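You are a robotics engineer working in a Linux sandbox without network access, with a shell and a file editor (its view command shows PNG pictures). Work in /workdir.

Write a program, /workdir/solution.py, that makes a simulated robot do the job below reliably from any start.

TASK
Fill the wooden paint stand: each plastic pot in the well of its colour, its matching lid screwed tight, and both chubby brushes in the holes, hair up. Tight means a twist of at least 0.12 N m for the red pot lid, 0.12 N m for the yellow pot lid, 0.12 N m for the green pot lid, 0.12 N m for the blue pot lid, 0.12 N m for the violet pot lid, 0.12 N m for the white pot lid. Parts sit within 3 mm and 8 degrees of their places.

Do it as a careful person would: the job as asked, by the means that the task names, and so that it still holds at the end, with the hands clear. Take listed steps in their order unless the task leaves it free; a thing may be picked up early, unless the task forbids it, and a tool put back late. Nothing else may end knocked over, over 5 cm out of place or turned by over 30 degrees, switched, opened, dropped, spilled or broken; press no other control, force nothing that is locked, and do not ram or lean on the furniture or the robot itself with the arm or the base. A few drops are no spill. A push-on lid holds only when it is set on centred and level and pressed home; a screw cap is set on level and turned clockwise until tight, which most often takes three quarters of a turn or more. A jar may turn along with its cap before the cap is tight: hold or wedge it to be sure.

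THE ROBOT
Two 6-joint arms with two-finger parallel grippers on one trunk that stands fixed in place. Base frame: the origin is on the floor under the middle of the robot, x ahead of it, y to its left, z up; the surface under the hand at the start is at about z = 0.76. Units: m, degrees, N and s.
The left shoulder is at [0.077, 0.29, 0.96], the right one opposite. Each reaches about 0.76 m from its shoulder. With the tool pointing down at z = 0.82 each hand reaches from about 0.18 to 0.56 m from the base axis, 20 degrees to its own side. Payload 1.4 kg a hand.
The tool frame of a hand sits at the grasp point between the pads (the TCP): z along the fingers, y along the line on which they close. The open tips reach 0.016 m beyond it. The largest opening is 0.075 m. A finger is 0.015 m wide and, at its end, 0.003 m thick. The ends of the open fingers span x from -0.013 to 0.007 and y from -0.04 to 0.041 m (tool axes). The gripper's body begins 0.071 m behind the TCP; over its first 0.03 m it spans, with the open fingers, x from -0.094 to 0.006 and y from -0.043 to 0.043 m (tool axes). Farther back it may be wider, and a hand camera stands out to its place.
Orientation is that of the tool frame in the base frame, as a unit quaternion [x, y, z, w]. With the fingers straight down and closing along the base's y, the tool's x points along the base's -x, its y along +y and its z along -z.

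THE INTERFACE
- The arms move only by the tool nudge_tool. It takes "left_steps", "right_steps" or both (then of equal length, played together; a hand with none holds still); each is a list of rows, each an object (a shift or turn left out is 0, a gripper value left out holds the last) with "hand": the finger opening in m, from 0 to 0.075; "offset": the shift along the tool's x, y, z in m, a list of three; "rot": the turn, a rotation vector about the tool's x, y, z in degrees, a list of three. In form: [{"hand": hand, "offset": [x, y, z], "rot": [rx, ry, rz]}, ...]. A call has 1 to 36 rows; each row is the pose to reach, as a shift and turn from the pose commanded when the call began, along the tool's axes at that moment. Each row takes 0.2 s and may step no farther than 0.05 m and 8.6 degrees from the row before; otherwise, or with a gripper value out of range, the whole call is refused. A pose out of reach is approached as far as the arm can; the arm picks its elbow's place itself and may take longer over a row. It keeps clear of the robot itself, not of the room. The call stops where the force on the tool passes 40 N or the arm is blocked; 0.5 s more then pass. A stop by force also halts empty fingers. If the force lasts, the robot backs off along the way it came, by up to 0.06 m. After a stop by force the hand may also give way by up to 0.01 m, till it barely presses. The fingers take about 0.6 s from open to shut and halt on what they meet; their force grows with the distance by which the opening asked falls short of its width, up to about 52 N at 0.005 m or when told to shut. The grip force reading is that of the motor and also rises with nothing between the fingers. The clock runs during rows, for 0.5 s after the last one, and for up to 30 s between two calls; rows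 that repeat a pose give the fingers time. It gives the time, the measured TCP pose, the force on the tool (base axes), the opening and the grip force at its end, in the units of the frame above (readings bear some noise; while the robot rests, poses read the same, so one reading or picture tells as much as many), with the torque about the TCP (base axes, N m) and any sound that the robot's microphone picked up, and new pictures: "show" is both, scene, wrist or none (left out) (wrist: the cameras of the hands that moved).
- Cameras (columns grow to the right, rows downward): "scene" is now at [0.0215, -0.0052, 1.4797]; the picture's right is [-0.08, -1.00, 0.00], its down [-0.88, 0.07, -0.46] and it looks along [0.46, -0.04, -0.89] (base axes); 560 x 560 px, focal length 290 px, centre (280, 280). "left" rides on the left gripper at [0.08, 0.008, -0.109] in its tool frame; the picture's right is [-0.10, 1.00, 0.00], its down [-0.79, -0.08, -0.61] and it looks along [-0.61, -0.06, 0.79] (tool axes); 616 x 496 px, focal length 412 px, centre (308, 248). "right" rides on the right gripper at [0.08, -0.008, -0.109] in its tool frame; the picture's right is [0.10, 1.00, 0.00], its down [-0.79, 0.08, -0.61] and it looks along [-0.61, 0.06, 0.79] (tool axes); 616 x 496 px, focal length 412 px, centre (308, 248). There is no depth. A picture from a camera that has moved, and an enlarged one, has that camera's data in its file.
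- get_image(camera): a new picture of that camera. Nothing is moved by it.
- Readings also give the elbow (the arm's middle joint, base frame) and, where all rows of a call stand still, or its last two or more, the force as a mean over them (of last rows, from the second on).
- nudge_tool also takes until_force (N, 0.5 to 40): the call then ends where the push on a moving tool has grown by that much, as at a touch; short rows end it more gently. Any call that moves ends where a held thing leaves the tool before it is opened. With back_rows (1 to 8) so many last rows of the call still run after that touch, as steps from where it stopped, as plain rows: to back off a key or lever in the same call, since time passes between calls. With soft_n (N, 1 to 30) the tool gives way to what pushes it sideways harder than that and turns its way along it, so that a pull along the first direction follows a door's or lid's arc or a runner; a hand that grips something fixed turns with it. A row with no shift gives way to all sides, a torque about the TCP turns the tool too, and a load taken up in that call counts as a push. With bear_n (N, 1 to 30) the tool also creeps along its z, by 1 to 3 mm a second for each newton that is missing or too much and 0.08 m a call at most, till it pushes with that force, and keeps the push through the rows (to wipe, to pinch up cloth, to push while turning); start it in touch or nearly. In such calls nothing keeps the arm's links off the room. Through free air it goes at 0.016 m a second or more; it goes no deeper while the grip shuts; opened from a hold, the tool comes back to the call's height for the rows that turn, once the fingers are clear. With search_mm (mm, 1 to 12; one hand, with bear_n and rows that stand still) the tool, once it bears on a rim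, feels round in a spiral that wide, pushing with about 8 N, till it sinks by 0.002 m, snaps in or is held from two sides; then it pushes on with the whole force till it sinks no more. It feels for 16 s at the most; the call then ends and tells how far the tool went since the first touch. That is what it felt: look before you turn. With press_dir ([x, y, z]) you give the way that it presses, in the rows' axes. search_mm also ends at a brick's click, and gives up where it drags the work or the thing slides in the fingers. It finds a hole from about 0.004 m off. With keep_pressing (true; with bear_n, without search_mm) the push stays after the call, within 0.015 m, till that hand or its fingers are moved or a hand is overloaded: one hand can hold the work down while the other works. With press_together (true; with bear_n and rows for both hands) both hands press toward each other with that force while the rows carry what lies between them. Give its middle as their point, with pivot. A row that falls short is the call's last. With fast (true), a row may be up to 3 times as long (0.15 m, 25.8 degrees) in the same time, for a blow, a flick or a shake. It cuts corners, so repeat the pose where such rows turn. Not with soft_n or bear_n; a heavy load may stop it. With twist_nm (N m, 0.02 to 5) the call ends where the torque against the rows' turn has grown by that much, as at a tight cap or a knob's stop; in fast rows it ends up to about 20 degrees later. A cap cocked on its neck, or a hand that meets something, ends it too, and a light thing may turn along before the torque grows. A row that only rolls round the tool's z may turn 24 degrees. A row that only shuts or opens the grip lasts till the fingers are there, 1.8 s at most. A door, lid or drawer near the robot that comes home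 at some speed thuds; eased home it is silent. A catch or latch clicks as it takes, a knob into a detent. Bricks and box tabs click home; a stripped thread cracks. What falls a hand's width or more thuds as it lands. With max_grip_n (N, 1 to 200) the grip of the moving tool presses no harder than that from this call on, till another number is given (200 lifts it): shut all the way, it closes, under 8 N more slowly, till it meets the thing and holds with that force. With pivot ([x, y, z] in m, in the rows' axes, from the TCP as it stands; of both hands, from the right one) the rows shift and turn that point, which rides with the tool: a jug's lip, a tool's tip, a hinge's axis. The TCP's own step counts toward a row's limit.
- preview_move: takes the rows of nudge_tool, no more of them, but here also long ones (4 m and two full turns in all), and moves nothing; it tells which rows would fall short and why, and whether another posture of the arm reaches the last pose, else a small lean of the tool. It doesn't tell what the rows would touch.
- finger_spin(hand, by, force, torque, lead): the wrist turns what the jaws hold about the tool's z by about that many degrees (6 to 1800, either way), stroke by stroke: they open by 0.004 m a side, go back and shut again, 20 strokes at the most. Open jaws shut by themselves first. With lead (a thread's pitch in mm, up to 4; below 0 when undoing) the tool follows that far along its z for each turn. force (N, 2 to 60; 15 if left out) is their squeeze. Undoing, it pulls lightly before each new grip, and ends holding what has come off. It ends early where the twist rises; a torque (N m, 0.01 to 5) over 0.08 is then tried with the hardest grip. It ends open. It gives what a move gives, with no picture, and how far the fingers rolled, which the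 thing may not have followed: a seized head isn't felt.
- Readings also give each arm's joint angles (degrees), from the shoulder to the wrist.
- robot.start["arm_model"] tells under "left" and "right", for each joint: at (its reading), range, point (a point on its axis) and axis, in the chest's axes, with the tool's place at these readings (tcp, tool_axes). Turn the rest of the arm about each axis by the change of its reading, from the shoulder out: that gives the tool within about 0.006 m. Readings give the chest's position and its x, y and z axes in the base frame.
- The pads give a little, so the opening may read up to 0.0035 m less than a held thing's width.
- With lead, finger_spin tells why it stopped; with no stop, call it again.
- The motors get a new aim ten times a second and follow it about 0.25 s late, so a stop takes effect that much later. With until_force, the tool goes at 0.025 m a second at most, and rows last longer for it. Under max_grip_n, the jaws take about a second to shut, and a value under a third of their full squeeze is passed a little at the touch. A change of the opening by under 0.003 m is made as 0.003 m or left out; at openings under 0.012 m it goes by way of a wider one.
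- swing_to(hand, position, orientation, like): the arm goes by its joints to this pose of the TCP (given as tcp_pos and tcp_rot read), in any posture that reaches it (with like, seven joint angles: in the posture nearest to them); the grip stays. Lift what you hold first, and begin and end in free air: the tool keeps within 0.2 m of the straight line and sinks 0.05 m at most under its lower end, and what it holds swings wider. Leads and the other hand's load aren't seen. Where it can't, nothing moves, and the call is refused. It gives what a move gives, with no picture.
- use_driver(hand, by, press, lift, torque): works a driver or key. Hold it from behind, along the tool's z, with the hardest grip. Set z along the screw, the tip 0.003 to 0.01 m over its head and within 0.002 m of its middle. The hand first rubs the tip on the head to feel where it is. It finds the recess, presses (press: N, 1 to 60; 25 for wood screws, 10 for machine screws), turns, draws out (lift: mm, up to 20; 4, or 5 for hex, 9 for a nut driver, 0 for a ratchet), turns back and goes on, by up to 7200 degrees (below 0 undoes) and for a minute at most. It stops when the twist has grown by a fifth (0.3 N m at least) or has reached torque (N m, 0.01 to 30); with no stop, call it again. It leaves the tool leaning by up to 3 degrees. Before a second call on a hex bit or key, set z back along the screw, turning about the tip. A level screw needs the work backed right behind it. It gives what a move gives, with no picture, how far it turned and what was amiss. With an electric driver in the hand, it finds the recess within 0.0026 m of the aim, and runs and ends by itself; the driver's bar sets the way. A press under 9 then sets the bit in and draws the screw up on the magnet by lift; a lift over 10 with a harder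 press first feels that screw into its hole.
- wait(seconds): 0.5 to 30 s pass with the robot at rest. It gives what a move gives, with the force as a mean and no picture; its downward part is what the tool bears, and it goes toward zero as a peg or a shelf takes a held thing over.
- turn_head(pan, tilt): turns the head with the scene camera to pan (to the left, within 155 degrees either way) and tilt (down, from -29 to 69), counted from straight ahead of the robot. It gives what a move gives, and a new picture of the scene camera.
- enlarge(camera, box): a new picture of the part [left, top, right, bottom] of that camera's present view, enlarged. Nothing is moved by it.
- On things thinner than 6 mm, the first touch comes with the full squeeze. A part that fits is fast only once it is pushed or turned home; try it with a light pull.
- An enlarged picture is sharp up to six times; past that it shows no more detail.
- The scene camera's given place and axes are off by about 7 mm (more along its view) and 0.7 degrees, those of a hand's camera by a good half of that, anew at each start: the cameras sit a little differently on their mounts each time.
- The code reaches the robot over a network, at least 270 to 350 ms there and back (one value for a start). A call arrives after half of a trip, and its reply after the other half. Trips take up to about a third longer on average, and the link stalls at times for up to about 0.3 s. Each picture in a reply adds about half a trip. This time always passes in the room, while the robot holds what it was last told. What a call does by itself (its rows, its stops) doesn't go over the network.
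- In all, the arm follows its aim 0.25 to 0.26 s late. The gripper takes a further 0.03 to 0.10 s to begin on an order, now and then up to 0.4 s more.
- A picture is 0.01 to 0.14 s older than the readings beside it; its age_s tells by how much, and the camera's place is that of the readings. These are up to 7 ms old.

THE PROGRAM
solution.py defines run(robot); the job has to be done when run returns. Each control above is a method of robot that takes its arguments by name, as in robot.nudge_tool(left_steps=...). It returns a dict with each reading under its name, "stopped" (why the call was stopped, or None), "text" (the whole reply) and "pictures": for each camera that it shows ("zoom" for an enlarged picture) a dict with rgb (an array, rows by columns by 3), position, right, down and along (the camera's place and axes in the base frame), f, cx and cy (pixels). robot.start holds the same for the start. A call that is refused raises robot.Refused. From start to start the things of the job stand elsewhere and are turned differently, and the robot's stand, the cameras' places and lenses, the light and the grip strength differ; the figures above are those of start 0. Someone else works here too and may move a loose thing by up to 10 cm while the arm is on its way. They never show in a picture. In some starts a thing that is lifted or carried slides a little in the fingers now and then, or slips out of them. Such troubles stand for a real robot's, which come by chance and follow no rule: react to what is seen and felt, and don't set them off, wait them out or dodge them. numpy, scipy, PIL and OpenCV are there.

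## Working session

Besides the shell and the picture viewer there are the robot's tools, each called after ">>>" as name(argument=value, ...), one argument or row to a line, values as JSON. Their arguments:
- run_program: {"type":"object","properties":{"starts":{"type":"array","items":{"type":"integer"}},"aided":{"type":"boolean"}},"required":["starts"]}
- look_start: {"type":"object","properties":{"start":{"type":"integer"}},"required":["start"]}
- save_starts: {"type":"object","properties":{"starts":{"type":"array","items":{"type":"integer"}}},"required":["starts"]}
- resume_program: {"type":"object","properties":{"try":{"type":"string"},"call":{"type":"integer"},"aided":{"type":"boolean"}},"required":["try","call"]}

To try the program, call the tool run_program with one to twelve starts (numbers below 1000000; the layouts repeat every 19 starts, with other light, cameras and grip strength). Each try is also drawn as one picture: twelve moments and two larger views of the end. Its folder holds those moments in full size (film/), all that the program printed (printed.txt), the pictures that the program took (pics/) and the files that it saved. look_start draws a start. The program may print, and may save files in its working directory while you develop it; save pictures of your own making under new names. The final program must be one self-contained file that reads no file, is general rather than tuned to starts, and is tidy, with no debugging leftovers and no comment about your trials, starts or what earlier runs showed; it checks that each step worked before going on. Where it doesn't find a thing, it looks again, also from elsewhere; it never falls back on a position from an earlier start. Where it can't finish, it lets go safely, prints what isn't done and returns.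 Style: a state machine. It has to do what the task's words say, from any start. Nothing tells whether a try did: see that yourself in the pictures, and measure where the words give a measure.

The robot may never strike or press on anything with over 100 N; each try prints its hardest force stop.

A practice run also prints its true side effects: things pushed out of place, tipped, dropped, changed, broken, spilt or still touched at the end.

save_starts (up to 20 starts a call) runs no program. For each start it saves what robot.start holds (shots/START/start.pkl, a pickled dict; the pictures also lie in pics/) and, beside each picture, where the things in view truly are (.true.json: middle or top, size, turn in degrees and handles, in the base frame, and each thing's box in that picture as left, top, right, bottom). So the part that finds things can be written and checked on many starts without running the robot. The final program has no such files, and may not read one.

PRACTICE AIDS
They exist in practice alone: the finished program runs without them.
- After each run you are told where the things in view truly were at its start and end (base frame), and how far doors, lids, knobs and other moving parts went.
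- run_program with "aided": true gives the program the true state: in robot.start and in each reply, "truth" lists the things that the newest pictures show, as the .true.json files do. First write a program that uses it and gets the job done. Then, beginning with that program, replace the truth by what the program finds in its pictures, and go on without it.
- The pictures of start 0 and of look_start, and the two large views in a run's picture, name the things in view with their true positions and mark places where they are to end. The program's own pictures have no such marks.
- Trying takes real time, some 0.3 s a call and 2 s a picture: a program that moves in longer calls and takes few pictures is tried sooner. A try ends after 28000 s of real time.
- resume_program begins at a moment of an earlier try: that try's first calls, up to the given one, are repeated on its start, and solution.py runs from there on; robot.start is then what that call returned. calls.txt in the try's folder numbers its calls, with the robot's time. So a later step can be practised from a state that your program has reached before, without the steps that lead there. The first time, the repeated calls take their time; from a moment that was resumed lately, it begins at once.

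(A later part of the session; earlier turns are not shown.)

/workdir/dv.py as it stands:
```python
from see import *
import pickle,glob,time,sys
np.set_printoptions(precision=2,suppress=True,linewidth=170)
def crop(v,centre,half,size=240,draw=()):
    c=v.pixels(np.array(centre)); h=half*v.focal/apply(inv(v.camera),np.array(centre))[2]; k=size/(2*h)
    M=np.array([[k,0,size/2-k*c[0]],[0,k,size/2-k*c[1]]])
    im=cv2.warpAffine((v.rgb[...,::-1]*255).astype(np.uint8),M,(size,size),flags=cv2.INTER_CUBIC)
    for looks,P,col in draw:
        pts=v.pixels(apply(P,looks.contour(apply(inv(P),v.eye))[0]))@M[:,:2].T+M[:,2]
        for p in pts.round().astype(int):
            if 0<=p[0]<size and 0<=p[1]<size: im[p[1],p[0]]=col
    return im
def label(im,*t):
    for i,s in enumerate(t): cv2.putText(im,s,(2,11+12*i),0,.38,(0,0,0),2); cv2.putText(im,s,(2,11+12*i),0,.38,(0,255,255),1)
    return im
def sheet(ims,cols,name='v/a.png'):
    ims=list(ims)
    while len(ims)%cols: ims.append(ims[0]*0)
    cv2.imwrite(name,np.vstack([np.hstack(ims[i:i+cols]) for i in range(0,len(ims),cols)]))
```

>>> run_program(
  starts=[2000,2001,2002,2003,2004,2005,2006,2007,2008,2009,2010,2011],
)

```text
start 2000: the program ran to its end; ended at 2744 s after 1377 calls; force stops 0; side effects: none; picture: runs/062_start2000/film.png
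truly, at the start (base frame, m): red paint pot middle [0.235, 0.271, 0.783], turned 1.0 degrees; yellow paint pot middle [0.241, 0.205, 0.783], turned -2.0 degrees; green paint pot middle [0.383, 0.16, 0.787], turned 30.0 degrees; blue paint pot middle [0.259, 0.337, 0.787], turned 16.0 degrees; violet paint pot middle [0.322, 0.28, 0.787], turned -18.0 degrees; white paint pot middle [0.441, 0.341, 0.783], turned -172.0 degrees; chubby paintbrush middle [0.35, 0.105, 0.784], turned -87.0 degrees; chubby paintbrush middle [0.298, -0.289, 0.784], turned -84.0 degrees; red pot lid middle [0.235, -0.38, 0.774], turned -11.0 degrees; yellow pot lid middle [0.34, -0.527, 0.774], turned 129.0 degrees; green pot lid middle [0.375, -0.409, 0.774], turned 1.0 degrees; blue pot lid middle [0.271, -0.431, 0.774], turned -84.0 degrees; violet pot lid middle [0.299, -0.349, 0.774], turned -75.0 degrees; white pot lid middle [0.235, -0.491, 0.774], turned -89.0 degrees; paint stand middle [0.365, -0.1, 0.774], turned -90.0 degrees; paint pot board middle [0.344, 0.218, 0.771], turned -87.0 degrees
truly, at the end (base frame, m): chubby paintbrush middle [0.405, -0.2, 0.845], turned -118.0 degrees; chubby paintbrush middle [0.335, -0.199, 0.845], turned -10.0 degrees; red pot lid middle [0.41, -0.012, 0.809], turned -57.0 degrees; yellow pot lid middle [0.34, -0.013, 0.809], turned 135.0 degrees; green pot lid middle [0.411, -0.079, 0.809], turned -40.0 degrees; blue pot lid middle [0.338, -0.078, 0.809], turned -129.0 degrees; violet pot lid middle [0.41, -0.144, 0.809], turned -59.0 degrees; white pot lid middle [0.339, -0.144, 0.809], turned -121.0 degrees; lid board middle [0.31, -0.399, 0.771], turned -84.0 degrees; postcard-size canvas board middle [0.515, 0.525, 0.762], turned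 -95.0 degrees
trouble: the violet pot is not seen where it should be

start 2001: the program ran to its end; ended at 2795 s after 1391 calls; force stops 0; side effects: none; picture: runs/062_start2001/film.png
truly, at the start (base frame, m): red paint pot middle [0.579, 0.264, 0.787], turned -115.0 degrees; yellow paint pot middle [0.639, 0.386, 0.783], turned -98.0 degrees; green paint pot middle [0.468, 0.186, 0.787], turned 127.0 degrees; blue paint pot middle [0.58, 0.19, 0.787], turned -88.0 degrees; violet paint pot middle [0.477, 0.272, 0.787], turned 28.0 degrees; white paint pot middle [0.471, 0.334, 0.787], turned 176.0 degrees; chubby paintbrush middle [0.538, 0.123, 0.784], turned -90.0 degrees; chubby paintbrush middle [0.496, -0.234, 0.784], turned -85.0 degrees; red pot lid middle [0.449, -0.325, 0.774], turned -72.0 degrees; yellow pot lid middle [0.502, -0.432, 0.774], turned -66.0 degrees; green pot lid middle [0.525, -0.323, 0.774], turned 159.0 degrees; blue pot lid middle [0.601, -0.286, 0.771], turned -40.0 degrees; violet pot lid middle [0.435, -0.487, 0.772], turned 81.0 degrees; white pot lid middle [0.611, -0.406, 0.772], turned 65.0 degrees; paint pot board middle [0.538, 0.236, 0.771], turned -90.0 degrees; lid board middle [0.506, -0.345, 0.771], turned -85.0 degrees
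truly, at the end (base frame, m): red paint pot middle [0.609, 0.038, 0.794], turned -73.0 degrees; yellow paint pot middle [0.538, 0.037, 0.794], turned -142.0 degrees; green paint pot middle [0.609, -0.027, 0.794], turned -80.0 degrees; blue paint pot middle [0.538, -0.027, 0.794], turned -16.0 degrees; violet paint pot middle [0.61, -0.092, 0.794], turned 160.0 degrees; white paint pot middle [0.539, -0.092, 0.794], turned -64.0 degrees; chubby paintbrush middle [0.605, -0.149, 0.845], turned -110.0 degrees; chubby paintbrush middle [0.535, -0.15, 0.845], turned -21.0 degrees; red pot lid middle [0.609, 0.038, 0.809], turned -130.0 degrees; yellow pot lid middle [0.538, 0.037, 0.809], turned -148.0 degrees; green pot lid middle [0.609, -0.027, 0.809], turned 123.0 degrees; blue pot lid middle [0.538, -0.027, 0.809], turned -37.0 degrees; violet pot lid middle [0.61, -0.092, 0.809], turned 50.0 degrees; white pot lid middle [0.539, -0.092, 0.809], turned 38.0 degrees
truly, parts that move: pen drawer slides from 0 (shut) to 320 (open) mm: 0 at the start, 0 to 0 on the way, 0 at the end; spare paint drawer slides from 0 (shut) to 320 (open) mm: 0 at the start, 0 to 0 on the way, 0 at the end

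start 2002: the program ran to its end; ended at 2805 s after 1459 calls; force stops 0; side effects: none; picture: runs/062_start2002/film.png
truly, at the start (base frame, m): red paint pot middle [0.396, 0.214, 0.787], turned -42.0 degrees; yellow paint pot middle [0.273, 0.276, 0.779], turned 129.0 degrees; green paint pot middle [0.33, 0.214, 0.787], turned 12.0 degrees; blue paint pot middle [0.369, 0.4, 0.783], turned -24.0 degrees; violet paint pot middle [0.299, 0.352, 0.783], turned 40.0 degrees; white paint pot middle [0.367, 0.338, 0.787], turned -8.0 degrees; chubby paintbrush middle [0.413, 0.134, 0.784], turned -88.0 degrees; chubby paintbrush middle [0.385, -0.239, 0.784], turned -90.0 degrees; red pot lid middle [0.286, -0.386, 0.771], turned -121.0 degrees; yellow pot lid middle [0.407, -0.495, 0.773], turned -21.0 degrees; green pot lid middle [0.485, -0.29, 0.771], turned -165.0 degrees; blue pot lid middle [0.36, -0.311, 0.774], turned -150.0 degrees; violet pot lid middle [0.427, -0.304, 0.774], turned -90.0 degrees; white pot lid middle [0.287, -0.47, 0.772], turned 52.0 degrees; lid board middle [0.385, -0.35, 0.771], turned -90.0 degrees; paint stand middle [0.415, -0.05, 0.774], turned -90.0 degrees
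truly, at the end (base frame, m): red paint pot middle [0.461, 0.037, 0.794], turned -95.0 degrees; yellow paint pot middle [0.389, 0.037, 0.794], turned -179.0 degrees; green paint pot middle [0.46, -0.029, 0.794], turned -40.0 degrees; blue paint pot middle [0.389, -0.029, 0.794], turned -129.0 degrees; violet paint pot middle [0.46, -0.094, 0.794], turned -75.0 degrees; white paint pot middle [0.389, -0.092, 0.794], turned 105.0 degrees; chubby paintbrush middle [0.455, -0.15, 0.845], turned -109.0 degrees; chubby paintbrush middle [0.385, -0.15, 0.845], turned 1.0 degrees; red pot lid middle [0.461, 0.037, 0.809], turned 55.0 degrees; yellow pot lid middle [0.389, 0.037, 0.809], turned -51.0 degrees; green pot lid middle [0.46, -0.029, 0.809], turned 78.0 degrees; blue pot lid middle [0.389, -0.029, 0.809], turned 19.0 degrees; violet pot lid middle [0.46, -0.094, 0.809], turned 137.0 degrees; white pot lid middle [0.389, -0.092, 0.809], turned 139.0 degrees; lid board middle [0.385, -0.351, 0.771], turned -90.0 degrees
truly, parts that move: spare paint drawer slides from 0 (shut) to 320 (open) mm: 0 at the start, 0 to 0 on the way, 0 at the end; pen drawer slides from 0 (shut) to 320 (open) mm: 0 at the start, 0 to 0 on the way, 0 at the end

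start 2003: the program ran to its end; ended at 2762 s after 1323 calls; force stops 0; side effects: none; picture: runs/062_start2003/film.png
truly, at the start (base frame, m): red paint pot middle [0.464, 0.209, 0.787], turned -41.0 degrees; yellow paint pot middle [0.448, 0.28, 0.787], turned 71.0 degrees; green paint pot middle [0.383, 0.314, 0.787], turned 67.0 degrees; blue paint pot middle [0.296, 0.208, 0.783], turned 78.0 degrees; violet paint pot middle [0.321, 0.339, 0.787], turned -113.0 degrees; white paint pot middle [0.476, 0.388, 0.787], turned 38.0 degrees; chubby paintbrush middle [0.404, 0.134, 0.784], turned -87.0 degrees; chubby paintbrush middle [0.371, -0.247, 0.784], turned -81.0 degrees; red pot lid middle [0.313, -0.317, 0.774], turned -54.0 degrees; yellow pot lid middle [0.47, -0.452, 0.774], turned 36.0 degrees; green pot lid middle [0.472, -0.274, 0.772], turned -76.0 degrees; blue pot lid middle [0.449, -0.364, 0.774], turned -84.0 degrees; violet pot lid middle [0.375, -0.397, 0.774], turned -11.0 degrees; white pot lid middle [0.311, -0.489, 0.772], turned -97.0 degrees; paint stand middle [0.415, -0.05, 0.774], turned -90.0 degrees; lid board middle [0.388, -0.357, 0.771], turned -81.0 degrees
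truly, at the end (base frame, m): red paint pot middle [0.46, 0.036, 0.794], turned -28.0 degrees; chubby paintbrush middle [0.455, -0.15, 0.845], turned -116.0 degrees; chubby paintbrush middle [0.386, -0.15, 0.845], turned -25.0 degrees; red pot lid middle [0.46, 0.036, 0.809], turned -142.0 degrees; yellow pot lid middle [0.389, 0.038, 0.809], turned 59.0 degrees; green pot lid middle [0.46, -0.029, 0.809], turned 75.0 degrees; blue pot lid middle [0.389, -0.028, 0.809], turned 163.0 degrees; violet pot lid middle [0.46, -0.092, 0.809], turned -19.0 degrees; white pot lid middle [0.389, -0.092, 0.809], turned -175.0 degrees; lid board middle [0.388, -0.357, 0.771], turned -81.0 degrees; paint pot board middle [0.397, 0.247, 0.771], turned -87.0 degrees
trouble: something holds the left hand back
trouble: the white pot has turned in the left hand
trouble: the white pot has turned in the left hand

start 2004: the program ran to its end; ended at 2900 s after 1526 calls; force stops 0; side effects: none; picture: runs/062_start2004/film.png
truly, at the start (base frame, m): red paint pot middle [0.487, 0.305, 0.787], turned 167.0 degrees; yellow paint pot middle [0.337, 0.406, 0.783], turned 170.0 degrees; green paint pot middle [0.361, 0.191, 0.787], turned 32.0 degrees; blue paint pot middle [0.46, 0.228, 0.787], turned 84.0 degrees; violet paint pot middle [0.355, 0.291, 0.787], turned 167.0 degrees; white paint pot middle [0.481, 0.393, 0.787], turned -98.0 degrees; chubby paintbrush middle [0.435, 0.147, 0.784], turned -85.0 degrees; chubby paintbrush middle [0.459, -0.266, 0.784], turned -97.0 degrees; red pot lid middle [0.339, -0.429, 0.771], turned 95.0 degrees; yellow pot lid middle [0.483, -0.391, 0.774], turned 11.0 degrees; green pot lid middle [0.537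, -0.425, 0.772], turned 83.0 degrees; blue pot lid middle [0.429, -0.337, 0.774], turned -11.0 degrees; violet pot lid middle [0.351, -0.339, 0.771], turned 96.0 degrees; white pot lid middle [0.53, -0.494, 0.771], turned -39.0 degrees; paint stand middle [0.465, -0.05, 0.774], turned -90.0 degrees; paint pot board middle [0.425, 0.26, 0.771], turned -85.0 degrees
truly, at the end (base frame, m): red paint pot middle [0.51, 0.038, 0.794], turned 166.0 degrees; chubby paintbrush middle [0.505, -0.151, 0.845], turned -76.0 degrees; chubby paintbrush middle [0.435, -0.151, 0.845], turned -108.0 degrees; red pot lid middle [0.51, 0.038, 0.809], turned 34.0 degrees; yellow pot lid middle [0.439, 0.037, 0.809], turned -57.0 degrees; green pot lid middle [0.51, -0.027, 0.809], turned 64.0 degrees; blue pot lid middle [0.439, -0.029, 0.809], turned 63.0 degrees; violet pot lid middle [0.51, -0.094, 0.809], turned 4.0 degrees; white pot lid middle [0.44, -0.093, 0.809], turned 149.0 degrees; lid board middle [0.446, -0.377, 0.771], turned -98.0 degrees
truly, parts that move: spare paint drawer slides from 0 (shut) to 320 (open) mm: 0 at the start, 0 to 0 on the way, 0 at the end; pen drawer slides from 0 (shut) to 320 (open) mm: 0 at the start, 0 to 0 on the way, 0 at the end

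start 2005: the program ran to its end; ended at 3152 s after 1546 calls; force stops 0; side effects: none; picture: runs/062_start2005/film.png
truly, at the start (base frame, m): red paint pot middle [0.553, 0.326, 0.778], turned -86.0 degrees; yellow paint pot middle [0.348, 0.341, 0.787], turned -112.0 degrees; green paint pot middle [0.393, 0.421, 0.787], turned 129.0 degrees; blue paint pot middle [0.465, 0.332, 0.787], turned -55.0 degrees; violet paint pot middle [0.492, 0.266, 0.787], turned -6.0 degrees; white paint pot middle [0.455, 0.447, 0.783], turned -110.0 degrees; chubby paintbrush middle [0.428, 0.18, 0.784], turned -91.0 degrees; chubby paintbrush middle [0.43, -0.183, 0.784], turned -82.0 degrees; red pot lid middle [0.349, -0.239, 0.774], turned 65.0 degrees; yellow pot lid middle [0.528, -0.393, 0.774], turned 40.0 degrees; green pot lid middle [0.49, -0.315, 0.774], turned -82.0 degrees; blue pot lid middle [0.374, -0.327, 0.774], turned -91.0 degrees; white pot lid middle [0.364, -0.395, 0.773], turned 48.0 degrees; paint stand middle [0.465, 0.0, 0.774], turned -90.0 degrees; lid board middle [0.445, -0.293, 0.771], turned -82.0 degrees; wide flat paintbrush middle [0.613, -0.119, 0.794], turned 64.0 degrees
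truly, at the end (base frame, m): red paint pot middle [0.511, 0.086, 0.794], turned -83.0 degrees; yellow paint pot middle [0.439, 0.086, 0.794], turned -133.0 degrees; green paint pot middle [0.511, 0.022, 0.794], turned -44.0 degrees; chubby paintbrush middle [0.505, -0.101, 0.845], turned -123.0 degrees; chubby paintbrush middle [0.435, -0.101, 0.845], turned -88.0 degrees; red pot lid middle [0.511, 0.086, 0.809], turned -137.0 degrees; yellow pot lid middle [0.439, 0.086, 0.809], turned -71.0 degrees; green pot lid middle [0.511, 0.022, 0.809], turned 44.0 degrees; blue pot lid middle [0.438, 0.022, 0.809], turned -153.0 degrees; violet pot lid middle [0.511, -0.043, 0.809], turned 108.0 degrees; white pot lid middle [0.439, -0.043, 0.809], turned -14.0 degrees; paint pot board middle [0.431, 0.293, 0.771], turned -92.0 degrees
truly, parts that move: spare paint drawer slides from 0 (shut) to 320 (open) mm: 0 at the start, 0 to 0 on the way, 0 at the end; pen drawer slides from 0 (shut) to 320 (open) mm: 0 at the start, 0 to 0 on the way, 0 at the end
trouble: the chubby brush does not stand upright in its hole

start 2006: the program ran to its end; ended at 2858 s after 1558 calls; force stops 0; side effects: none; picture: runs/062_start2006/film.png
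truly, at the start (base frame, m): red paint pot middle [0.43, 0.5, 0.787], turned 111.0 degrees; yellow paint pot middle [0.333, 0.472, 0.787], turned 168.0 degrees; green paint pot middle [0.251, 0.334, 0.787], turned -138.0 degrees; blue paint pot middle [0.354, 0.328, 0.787], turned -69.0 degrees; violet paint pot middle [0.27, 0.484, 0.787], turned -163.0 degrees; white paint pot middle [0.277, 0.398, 0.787], turned -73.0 degrees; chubby paintbrush middle [0.333, 0.259, 0.784], turned -95.0 degrees; chubby paintbrush middle [0.316, -0.163, 0.784], turned -85.0 degrees; red pot lid middle [0.297, -0.29, 0.774], turned -108.0 degrees; yellow pot lid middle [0.413, -0.396, 0.774], turned -67.0 degrees; green pot lid middle [0.326, -0.365, 0.774], turned -3.0 degrees; blue pot lid middle [0.349, -0.217, 0.774], turned 108.0 degrees; violet pot lid middle [0.414, -0.214, 0.773], turned -17.0 degrees; white pot lid middle [0.241, -0.386, 0.773], turned -3.0 degrees; paint stand middle [0.365, 0.05, 0.774], turned -90.0 degrees; paint pot board middle [0.343, 0.372, 0.771], turned -95.0 degrees
truly, at the end (base frame, m): red paint pot middle [0.411, 0.136, 0.794], turned 173.0 degrees; chubby paintbrush middle [0.405, -0.05, 0.845], turned -119.0 degrees; chubby paintbrush middle [0.335, -0.05, 0.845], turned 2.0 degrees; red pot lid middle [0.411, 0.136, 0.809], turned -165.0 degrees; yellow pot lid middle [0.34, 0.137, 0.809], turned -86.0 degrees; green pot lid middle [0.409, 0.073, 0.809], turned 22.0 degrees; blue pot lid middle [0.338, 0.072, 0.809], turned 45.0 degrees; violet pot lid middle [0.411, 0.007, 0.809], turned -61.0 degrees; white pot lid middle [0.339, 0.007, 0.809], turned -69.0 degrees; paint pot board middle [0.343, 0.372, 0.771], turned -95.0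 degrees; lid board middle [0.325, -0.273, 0.771], turned -85.0 degrees; sponge middle [0.53, -0.51, 0.776]

start 2007: the program ran to its end; ended at 3040 s after 1544 calls; force stops 0; side effects: none; picture: runs/062_start2007/film.png
truly, at the start (base frame, m): red paint pot middle [0.361, 0.485, 0.787], turned -75.0 degrees; yellow paint pot middle [0.346, 0.311, 0.787], turned -25.0 degrees; green paint pot middle [0.411, 0.292, 0.787], turned 95.0 degrees; violet paint pot middle [0.33, 0.406, 0.783], turned -19.0 degrees; white paint pot middle [0.51, 0.424, 0.787], turned 50.0 degrees; chubby paintbrush middle [0.435, 0.237, 0.784], turned -90.0 degrees; chubby paintbrush middle [0.428, -0.137, 0.784], turned -91.0 degrees; red pot lid middle [0.527, -0.186, 0.771], turned -14.0 degrees; yellow pot lid middle [0.333, -0.234, 0.773], turned 61.0 degrees; green pot lid middle [0.453, -0.32, 0.774], turned -135.0 degrees; blue pot lid middle [0.37, -0.392, 0.772], turned -170.0 degrees; violet pot lid middle [0.426, -0.202, 0.774], turned 149.0 degrees; white pot lid middle [0.357, -0.328, 0.774], turned 85.0 degrees; lid board middle [0.426, -0.248, 0.771], turned -91.0 degrees; paint stand middle [0.465, 0.05, 0.774], turned -90.0 degrees; paint pot board middle [0.435, 0.35, 0.771], turned -90.0 degrees
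truly, at the end (base frame, m): red paint pot middle [0.509, 0.137, 0.794], turned 124.0 degrees; green paint pot middle [0.511, 0.073, 0.794], turned 165.0 degrees; blue paint pot middle [0.439, 0.072, 0.794], turned 23.0 degrees; violet paint pot middle [0.511, 0.007, 0.794], turned 66.0 degrees; chubby paintbrush middle [0.435, -0.05, 0.845], turned -121.0 degrees; chubby paintbrush middle [0.505, -0.05, 0.845], turned -30.0 degrees; red pot lid middle [0.509, 0.137, 0.809], turned 105.0 degrees; yellow pot lid middle [0.438, 0.137, 0.809], turned 157.0 degrees; green pot lid middle [0.511, 0.073, 0.809], turned -154.0 degrees; blue pot lid middle [0.439, 0.072, 0.809], turned -147.0 degrees; violet pot lid middle [0.511, 0.007, 0.809], turned 164.0 degrees; white pot lid middle [0.439, 0.008, 0.809], turned -4.0 degrees; paint pot board middle [0.435, 0.35, 0.771], turned -90.0 degrees
truly, parts that move: spare paint drawer slides from 0 (shut) to 320 (open) mm: 0 at the start, 0 to 0 on the way, 0 at the end; pen drawer slides from 0 (shut) to 320 (open) mm: 0 at the start, 0 to 0 on the way, 0 at the end

start 2008: the program ran to its end; ended at 3513 s after 1957 calls; force stops 0; side effects: none; picture: runs/062_start2008/film.png
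truly, at the start (base frame, m): red paint pot middle [0.496, 0.281, 0.787], turned 68.0 degrees; yellow paint pot middle [0.379, 0.307, 0.787], turned -141.0 degrees; green paint pot middle [0.455, 0.149, 0.787], turned 150.0 degrees; blue paint pot middle [0.517, 0.15, 0.787], turned 52.0 degrees; violet paint pot middle [0.376, 0.233, 0.787], turned -103.0 degrees; white paint pot middle [0.373, 0.177, 0.787], turned 104.0 degrees; chubby paintbrush middle [0.443, 0.096, 0.784], turned -90.0 degrees; chubby paintbrush middle [0.425, -0.282, 0.784], turned -87.0 degrees; red pot lid middle [0.363, -0.346, 0.774], turned 172.0 degrees; yellow pot lid middle [0.452, -0.512, 0.774], turned 118.0 degrees; green pot lid middle [0.336, -0.486, 0.771], turned 145.0 degrees; blue pot lid middle [0.472, -0.426, 0.774], turned -7.0 degrees; white pot lid middle [0.413, -0.443, 0.774], turned 82.0 degrees; paint stand middle [0.465, -0.1, 0.774], turned -90.0 degrees; lid board middle [0.432, -0.393, 0.771], turned -87.0 degrees; paint pot board middle [0.443, 0.209, 0.771], turned -90.0 degrees
truly, at the end (base frame, m): red paint pot middle [0.51, -0.012, 0.794], turned -160.0 degrees; green paint pot middle [0.511, -0.078, 0.794], turned 43.0 degrees; blue paint pot middle [0.439, -0.077, 0.794], turned -144.0 degrees; violet paint pot middle [0.51, -0.144, 0.794], turned 161.0 degrees; white paint pot middle [0.438, -0.143, 0.794], turned -85.0 degrees; chubby paintbrush middle [0.505, -0.2, 0.845], turned -75.0 degrees; chubby paintbrush middle [0.436, -0.2, 0.845], turned -29.0 degrees; red pot lid middle [0.51, -0.012, 0.809], turned -96.0 degrees; yellow pot lid middle [0.438, -0.013, 0.809], turned -48.0 degrees; green pot lid middle [0.511, -0.078, 0.809], turned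 -30.0 degrees; blue pot lid middle [0.439, -0.077, 0.809], turned 77.0 degrees; violet pot lid middle [0.51, -0.144, 0.809], turned -157.0 degrees; white pot lid middle [0.438, -0.143, 0.809], turned 132.0 degrees; lid board middle [0.432, -0.392, 0.771], turned -86.0 degrees
truly, parts that move: spare paint drawer slides from 0 (shut) to 320 (open) mm: 0 at the start, 0 to 0 on the way, 0 at the end; pen drawer slides from 0 (shut) to 320 (open) mm: 0 at the start, 0 to 0 on the way, 0 at the end
trouble: the red pot is not seen where it should be
trouble: the white lid does not go onto its pot

start 2009: the program ran to its end; ended at 3090 s after 1651 calls; force stops 0; side effects: none; picture: runs/062_start2009/film.png
truly, at the start (base frame, m): red paint pot middle [0.392, 0.192, 0.787], turned -98.0 degrees; yellow paint pot middle [0.339, 0.375, 0.787], turned -11.0 degrees; green paint pot middle [0.336, 0.212, 0.787], turned -107.0 degrees; blue paint pot middle [0.449, 0.188, 0.787], turned -152.0 degrees; violet paint pot middle [0.311, 0.297, 0.787], turned -25.0 degrees; white paint pot middle [0.473, 0.354, 0.787], turned -159.0 degrees; chubby paintbrush middle [0.366, 0.139, 0.784], turned -100.0 degrees; chubby paintbrush middle [0.379, -0.238, 0.784], turned -86.0 degrees; red pot lid middle [0.341, -0.305, 0.774], turned -86.0 degrees; yellow pot lid middle [0.409, -0.439, 0.774], turned -173.0 degrees; green pot lid middle [0.461, -0.299, 0.774], turned 102.0 degrees; blue pot lid middle [0.346, -0.379, 0.774], turned -86.0 degrees; violet pot lid middle [0.479, -0.483, 0.771], turned 134.0 degrees; white pot lid middle [0.326, -0.484, 0.774], turned 37.0 degrees; lid board middle [0.386, -0.349, 0.771], turned -86.0 degrees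; paint stand middle [0.415, -0.05, 0.774], turned -90.0 degrees
truly, at the end (base frame, m): chubby paintbrush middle [0.455, -0.15, 0.845], turned -116.0 degrees; chubby paintbrush middle [0.385, -0.151, 0.845], turned 19.0 degrees; red pot lid middle [0.461, 0.037, 0.809], turned 106.0 degrees; yellow pot lid middle [0.389, 0.037, 0.809], turned 19.0 degrees; green pot lid middle [0.459, -0.028, 0.809], turned -45.0 degrees; blue pot lid middle [0.389, -0.027, 0.809], turned 130.0 degrees; violet pot lid middle [0.46, -0.094, 0.809], turned 84.0 degrees; white pot lid middle [0.389, -0.093, 0.809], turned -80.0 degrees; lid board middle [0.386, -0.348, 0.771], turned -86.0 degrees
trouble: the yellow pot is not seen where it should be

start 2010: the program ran to its end; ended at 2731 s after 1408 calls; force stops 0; side effects: none; picture: runs/062_start2010/film.png
truly, at the start (base frame, m): red paint pot middle [0.506, 0.349, 0.778], turned -94.0 degrees; yellow paint pot middle [0.309, 0.389, 0.787], turned -21.0 degrees; green paint pot middle [0.3, 0.192, 0.787], turned 53.0 degrees; blue paint pot middle [0.318, 0.266, 0.787], turned -29.0 degrees; violet paint pot middle [0.393, 0.286, 0.787], turned 160.0 degrees; white paint pot middle [0.41, 0.402, 0.784], turned -133.0 degrees; chubby paintbrush middle [0.385, 0.137, 0.784], turned -90.0 degrees; chubby paintbrush middle [0.39, -0.229, 0.784], turned -87.0 degrees; red pot lid middle [0.358, -0.314, 0.774], turned 9.0 degrees; yellow pot lid middle [0.472, -0.444, 0.774], turned 174.0 degrees; green pot lid middle [0.471, -0.379, 0.774], turned 106.0 degrees; blue pot lid middle [0.315, -0.384, 0.774], turned 156.0 degrees; violet pot lid middle [0.297, -0.284, 0.772], turned 109.0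 degrees; white pot lid middle [0.363, -0.466, 0.774], turned 86.0 degrees; paint pot board middle [0.385, 0.25, 0.771], turned -90.0 degrees; paint stand middle [0.415, -0.05, 0.774], turned -90.0 degrees
truly, at the end (base frame, m): violet paint pot middle [0.461, -0.093, 0.794], turned 104.0 degrees; chubby paintbrush middle [0.455, -0.15, 0.845], turned -110.0 degrees; chubby paintbrush middle [0.385, -0.15, 0.845], turned -31.0 degrees; red pot lid middle [0.46, 0.037, 0.809], turned -59.0 degrees; yellow pot lid middle [0.389, 0.037, 0.809], turned -171.0 degrees; green pot lid middle [0.46, -0.028, 0.809], turned -89.0 degrees; blue pot lid middle [0.389, -0.028, 0.809], turned -163.0 degrees; violet pot lid middle [0.461, -0.093, 0.809], turned -75.0 degrees; white pot lid middle [0.389, -0.093, 0.809], turned -27.0 degrees; lid board middle [0.395, -0.34, 0.771], turned -87.0 degrees
truly, parts that move: spare paint drawer slides from 0 (shut) to 320 (open) mm: 0 at the start, 0 to 0 on the way, 0 at the end; pen drawer slides from 0 (shut) to 320 (open) mm: 0 at the start, 0 to 0 on the way, 0 at the end

start 2011: the program ran to its end; ended at 6117 s after 2811 calls; force stops 0; side effects: none; picture: runs/062_start2011/film.png
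truly, at the start (base frame, m): red paint pot middle [0.359, 0.461, 0.783], turned -101.0 degrees; yellow paint pot middle [0.409, 0.54, 0.783], turned -72.0 degrees; green paint pot middle [0.502, 0.398, 0.787], turned -147.0 degrees; blue paint pot middle [0.533, 0.338, 0.787], turned -166.0 degrees; violet paint pot middle [0.342, 0.384, 0.778], turned -96.0 degrees; white paint pot middle [0.474, 0.524, 0.787], turned -175.0 degrees; chubby paintbrush middle [0.462, 0.273, 0.784], turned -90.0 degrees; chubby paintbrush middle [0.44, -0.128, 0.784], turned -90.0 degrees; red pot lid middle [0.387, -0.184, 0.774], turned -128.0 degrees; yellow pot lid middle [0.532, -0.33, 0.773], turned 49.0 degrees; green pot lid middle [0.386, -0.248, 0.774], turned -95.0 degrees; blue pot lid middle [0.339, -0.343, 0.771], turned -56.0 degrees; violet pot lid middle [0.493, -0.259, 0.774], turned -141.0 degrees; white pot lid middle [0.359, -0.086, 0.771], turned 92.0 degrees; lid board middle [0.44, -0.239, 0.771], turned -90.0 degrees; paint pot board middle [0.463, 0.386, 0.771], turned -90.0 degrees
truly, at the end (base frame, m): red paint pot middle [0.511, 0.186, 0.794], turned -169.0 degrees; yellow paint pot middle [0.44, 0.186, 0.794], turned -127.0 degrees; green paint pot middle [0.511, 0.122, 0.794], turned 155.0 degrees; blue paint pot middle [0.44, 0.122, 0.794], turned -154.0 degrees; violet paint pot middle [0.511, 0.056, 0.794], turned -52.0 degrees; white paint pot middle [0.44, 0.057, 0.794], turned 151.0 degrees; chubby paintbrush middle [0.506, 0.0, 0.845], turned -87.0 degrees; chubby paintbrush middle [0.436, 0.0, 0.845], turned 175.0 degrees; red pot lid middle [0.511, 0.186, 0.809], turned 140.0 degrees; yellow pot lid middle [0.44, 0.186, 0.809],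 turned 6.0 degrees; green pot lid middle [0.511, 0.122, 0.809], turned 117.0 degrees; blue pot lid middle [0.44, 0.122, 0.809], turned -87.0 degrees; violet pot lid middle [0.511, 0.056, 0.809], turned 61.0 degrees; white pot lid middle [0.44, 0.057, 0.809], turned -34.0 degrees; paint pot board middle [0.463, 0.386, 0.771], turned -90.0 degrees
truly, parts that move: pen drawer slides from 0 (shut) to 320 (open) mm: 0 at the start, 0 to 0 on the way, 0 at the end; spare paint drawer slides from 0 (shut) to 320 (open) mm: 0 at the start, 0 to 0 on the way, 0 at the end
trouble: the right hand, 0 mm open, does not hold the red lid
trouble: the chubby brush does not go into its hole
trouble: the chubby brush does not go into its hole
trouble: the chubby brush does not go into its hole
trouble: the chubby brush does not go into its hole
trouble: the chubby brush does not go into its hole
trouble: the chubby brush does not stand upright in its hole
```

```bash
cd /workdir && ls runs/062_start2011 runs/062_start2011/film; ls runs/062_start2011/pics | wc -l; ls runs/062_start2011/pics | tail -5
```

```text
runs/062_start2011:
calls.txt
film
film.png
pics
printed.txt
solution.py

runs/062_start2011/film:
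00_0s.png
01_123s.png
02_311s.png
03_598s.png
04_1017s.png
05_1546s.png
06_2109s.png
07_3205s.png
08_3742s.png
09_4374s.png
10_5381s.png
11_6117s.png
794
989_zoom.png
996_zoom.json
996_zoom.png
999_zoom.json
999_zoom.png
```

View /workdir/runs/062_start2011/film.png

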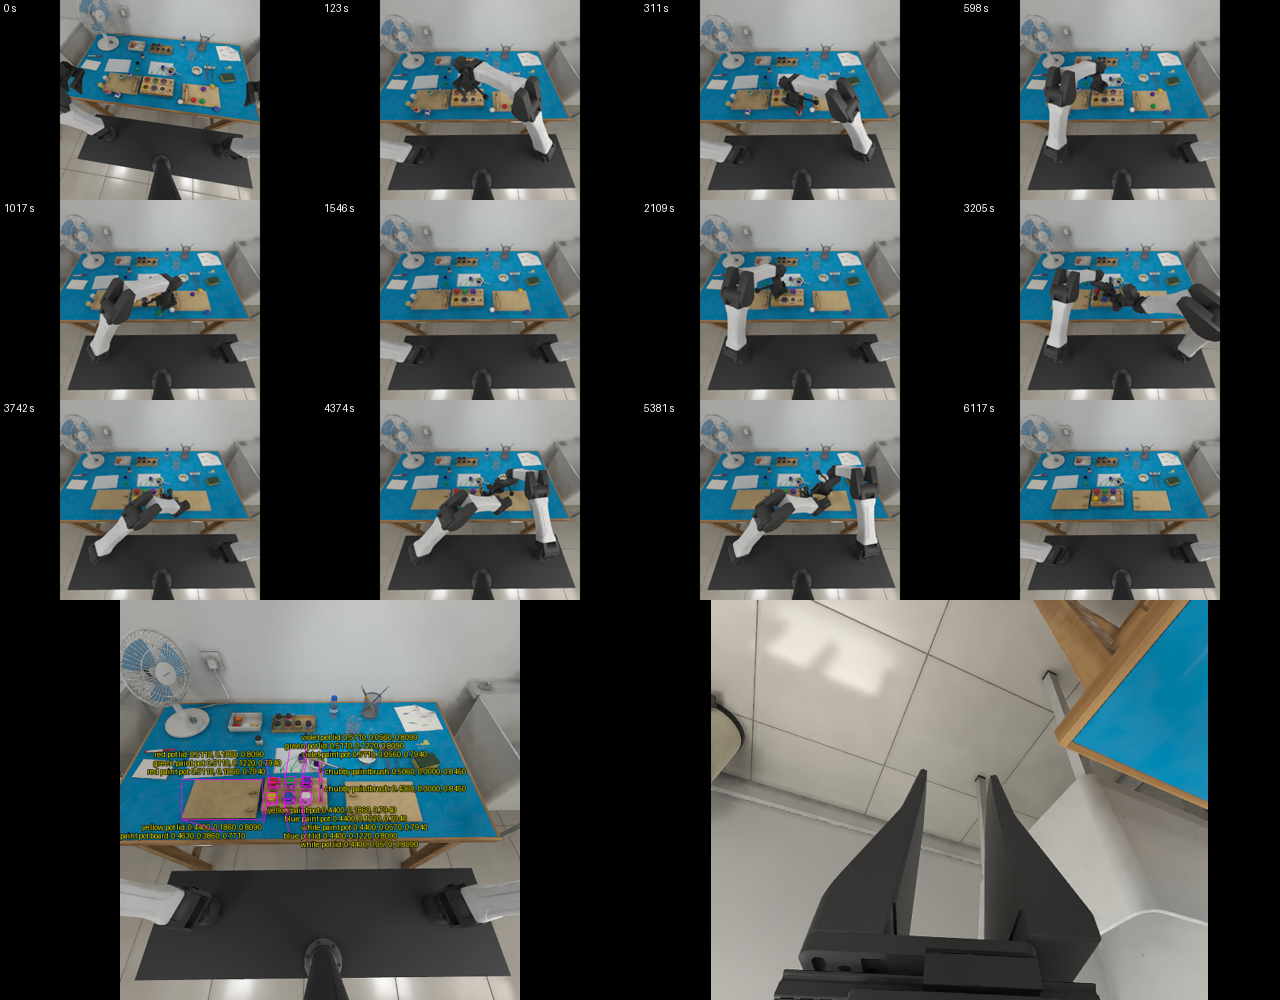

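```bash
cd /workdir && cat > endsheet.py <<'EOF'
import sys,glob,re,cv2,numpy as np
from dv import sheet,label
ims=[]
for d in sorted(glob.glob(f'runs/{sys.argv[1]}_*')):
    fs=sorted(glob.glob(d+'/pics/*.png'),key=lambda f:int(re.findall(r'(\d+)_[a-z]+\.png',f)[0]))
    for k in map(int,sys.argv[2:]):
        im=cv2.imread(fs[k]); h,w=im.shape[:2]; im=cv2.resize(im[:,(w-h)//2:(w+h)//2],(400,400),interpolation=cv2.INTER_AREA)
        ims.append(label(im,d[-4:]))
sheet(ims,4)
EOF
python3 endsheet.py 062 -4
```

```text
(no output)
```

View /workdir/v/a.png

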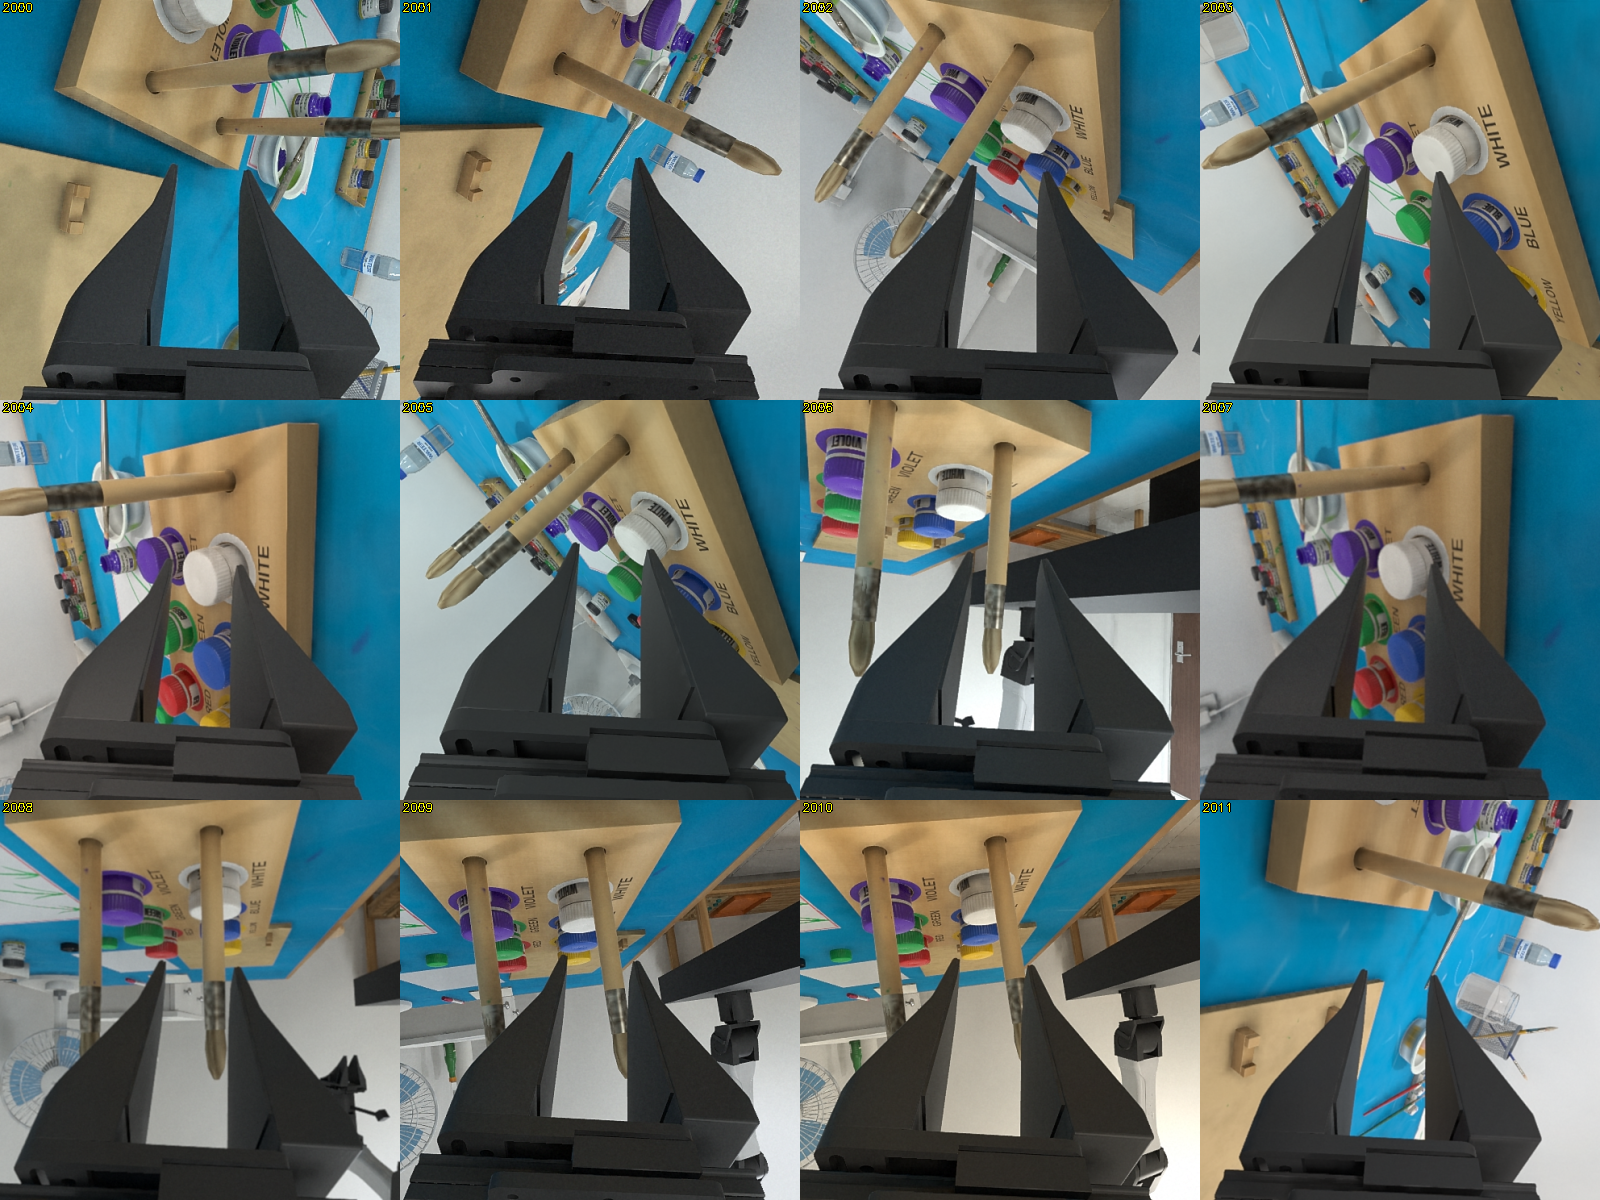

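```bash
cd /workdir && python3 endsheet.py 062 -3
```

```text
(no output)
```

View /workdir/v/a.png

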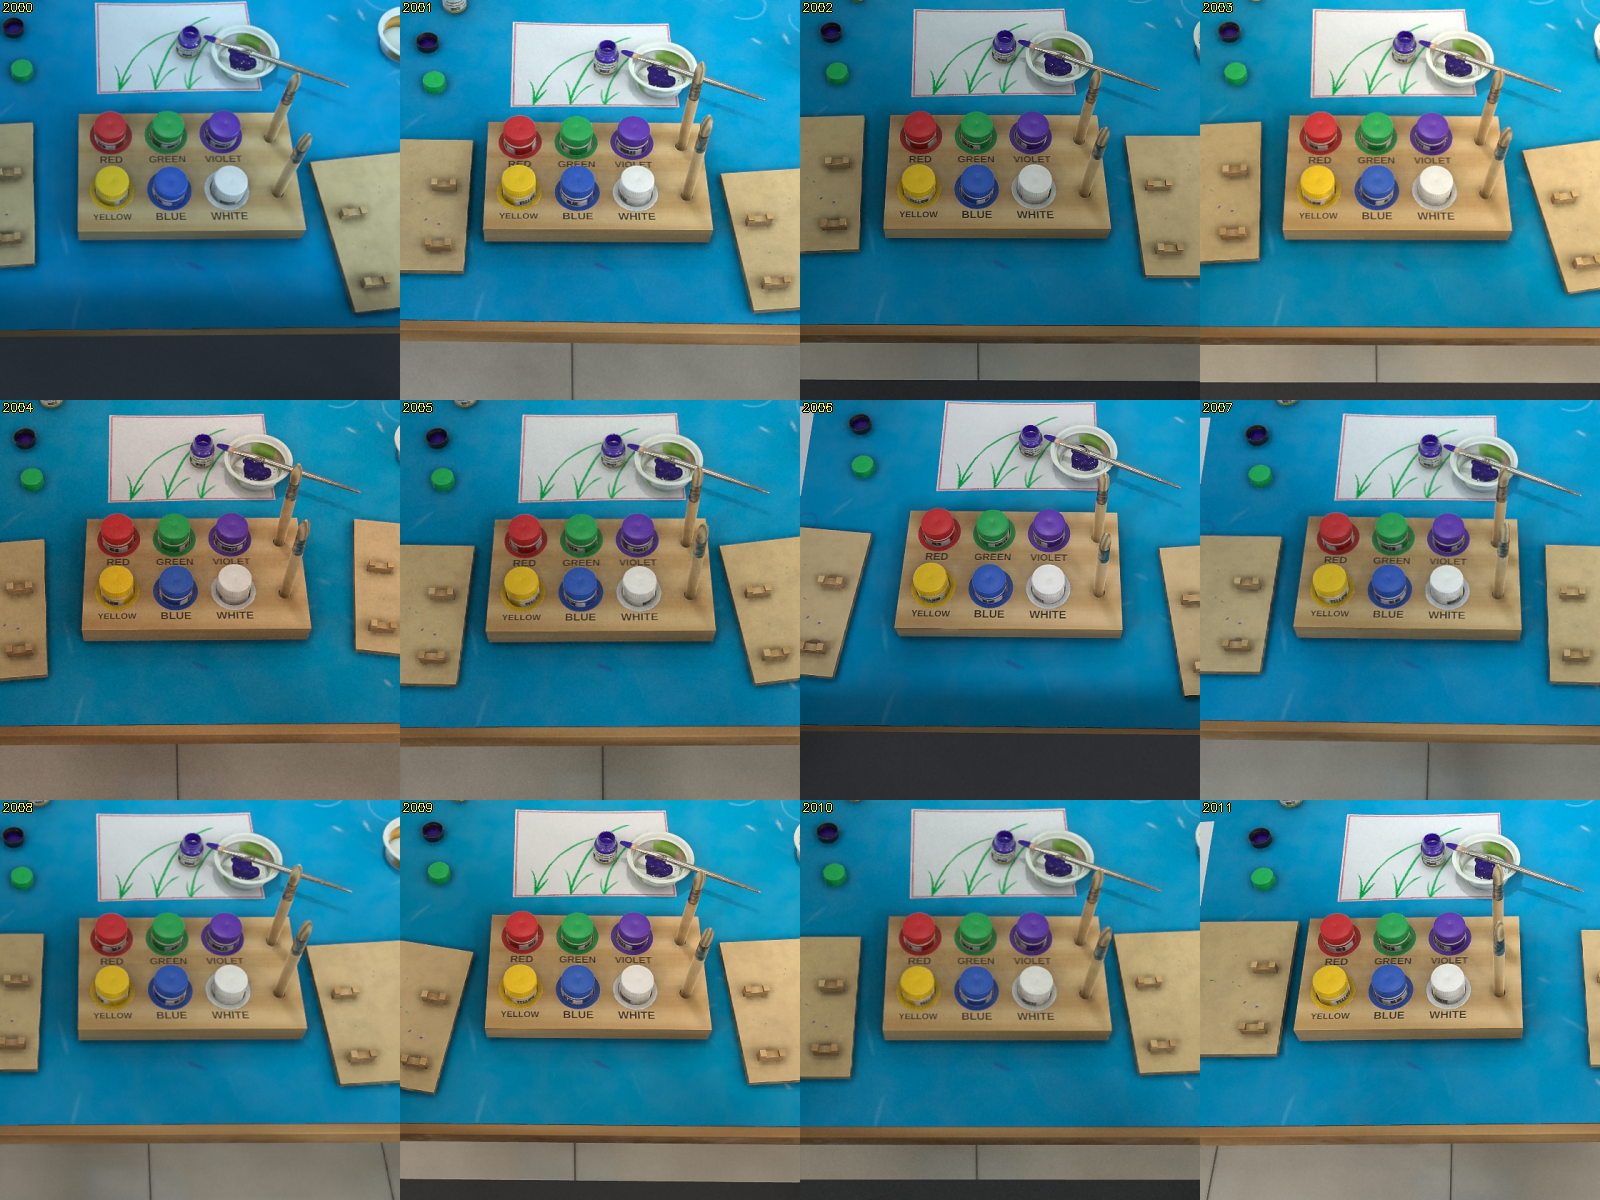

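```bash
cd /workdir && cat > picsheet.py <<'EOF'
import sys,glob,re,cv2,numpy as np
from dv import sheet,label
d='runs/'+sys.argv[1]; lo,hi=int(sys.argv[2]),int(sys.argv[3]); st=int(sys.argv[4]) if len(sys.argv)>4 else 1
num=lambda f:int(re.findall(r'(\d+)_[a-z]+\.png',f)[0])
fs=[f for f in sorted(glob.glob(d+'/pics/*.png'),key=num) if lo<=num(f)<=hi][::st][:24]
w=400 if len(fs)<=12 else 266
ims=[]
for f in fs:
    im=cv2.imread(f); k=w/im.shape[1]; im=cv2.resize(im,None,fx=k,fy=k,interpolation=cv2.INTER_AREA); o=np.zeros((int(w*.81),w,3),np.uint8); o[:im.shape[0]]=im[:o.shape[0]]
    ims.append(label(o,str(num(f))))
sheet(ims,4 if len(fs)<=12 else 6)
EOF
sed -n '1500,1503p' runs/062_start2011/calls.txt | cut -c1-200; ls runs/062_start2011/pics | grep png | sed 's/_.*//' | sort -n | awk '$1>1380' | tr '\n' ' '; cat runs/062_start2011/printed.txt
```

```text
1500 3110.7 s nudge_tool
1501 3112.1 s wait
1502 3112.6 s enlarge
1503 3118.7 s nudge_tool
1381 1420 1422 1429 1432 1471 1476 1478 1493 1494 1495 1496 1501 1504 1518 1521 1539 1543 1557 1561 1568 1572 1575 1576 1577 1582 1585 1599 1602 1622 1626 1630 1634 1642 1646 1650 1654 1677 1680 1700 1703 1726 1730 1738 1742 1746 1750 1768 1769 1770 1777 1781 1785 1789 1805 1808 1823 1827 1831 1835 1860 1864 1868 1872 1887 1891 1895 1899 1921 1925 1929 1933 1946 1947 1948 1955 1959 1963 1967 1982 1985 2001 2005 2009 2013 2028 2032 2037 2041 2066 2070 2074 2078 2098 2101 2124 2125 2126 2133 2137 2142 2146 2161 2164 2180 2184 2188 2192 2208 2212 2216 2220 2234 2238 2242 2247 2262 2266 2274 2278 2282 2286 2303 2307 2313 2314 2315 2322 2326 2330 2334 2345 2350 2359 2363 2367 2371 2390 2394 2403 2407 2411 2415 2431 2435 2444 2448 2452 2456 2469 2473 2482 2486 2490 2494 2517 2521 2530 2534 2538 2542 2554 2558 2564 2565 2566 2573 2578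 2582 2586 2610 2614 2618 2622 2634 2638 2647 2651 2655 2659 2675 2679 2687 2691 2695 2699 2722 2726 2735 2739 2743 2747 2762 2766 2776 2779 2803 2806 2815 2819 2825 2828 2832 2833 2834 2839 2842 2858 2861 2874 2878 2886 2889 2892 2893 2894 trouble: the right hand, 0 mm open, does not hold the red lid
trouble: the chubby brush does not go into its hole
trouble: the chubby brush does not go into its hole
trouble: the chubby brush does not go into its hole
trouble: the chubby brush does not go into its hole
trouble: the chubby brush does not go into its hole
trouble: the chubby brush does not stand upright in its hole
```

```bash
cd /workdir && python3 picsheet.py 062_start2011 1582 1790
```

```text
(no output)
```

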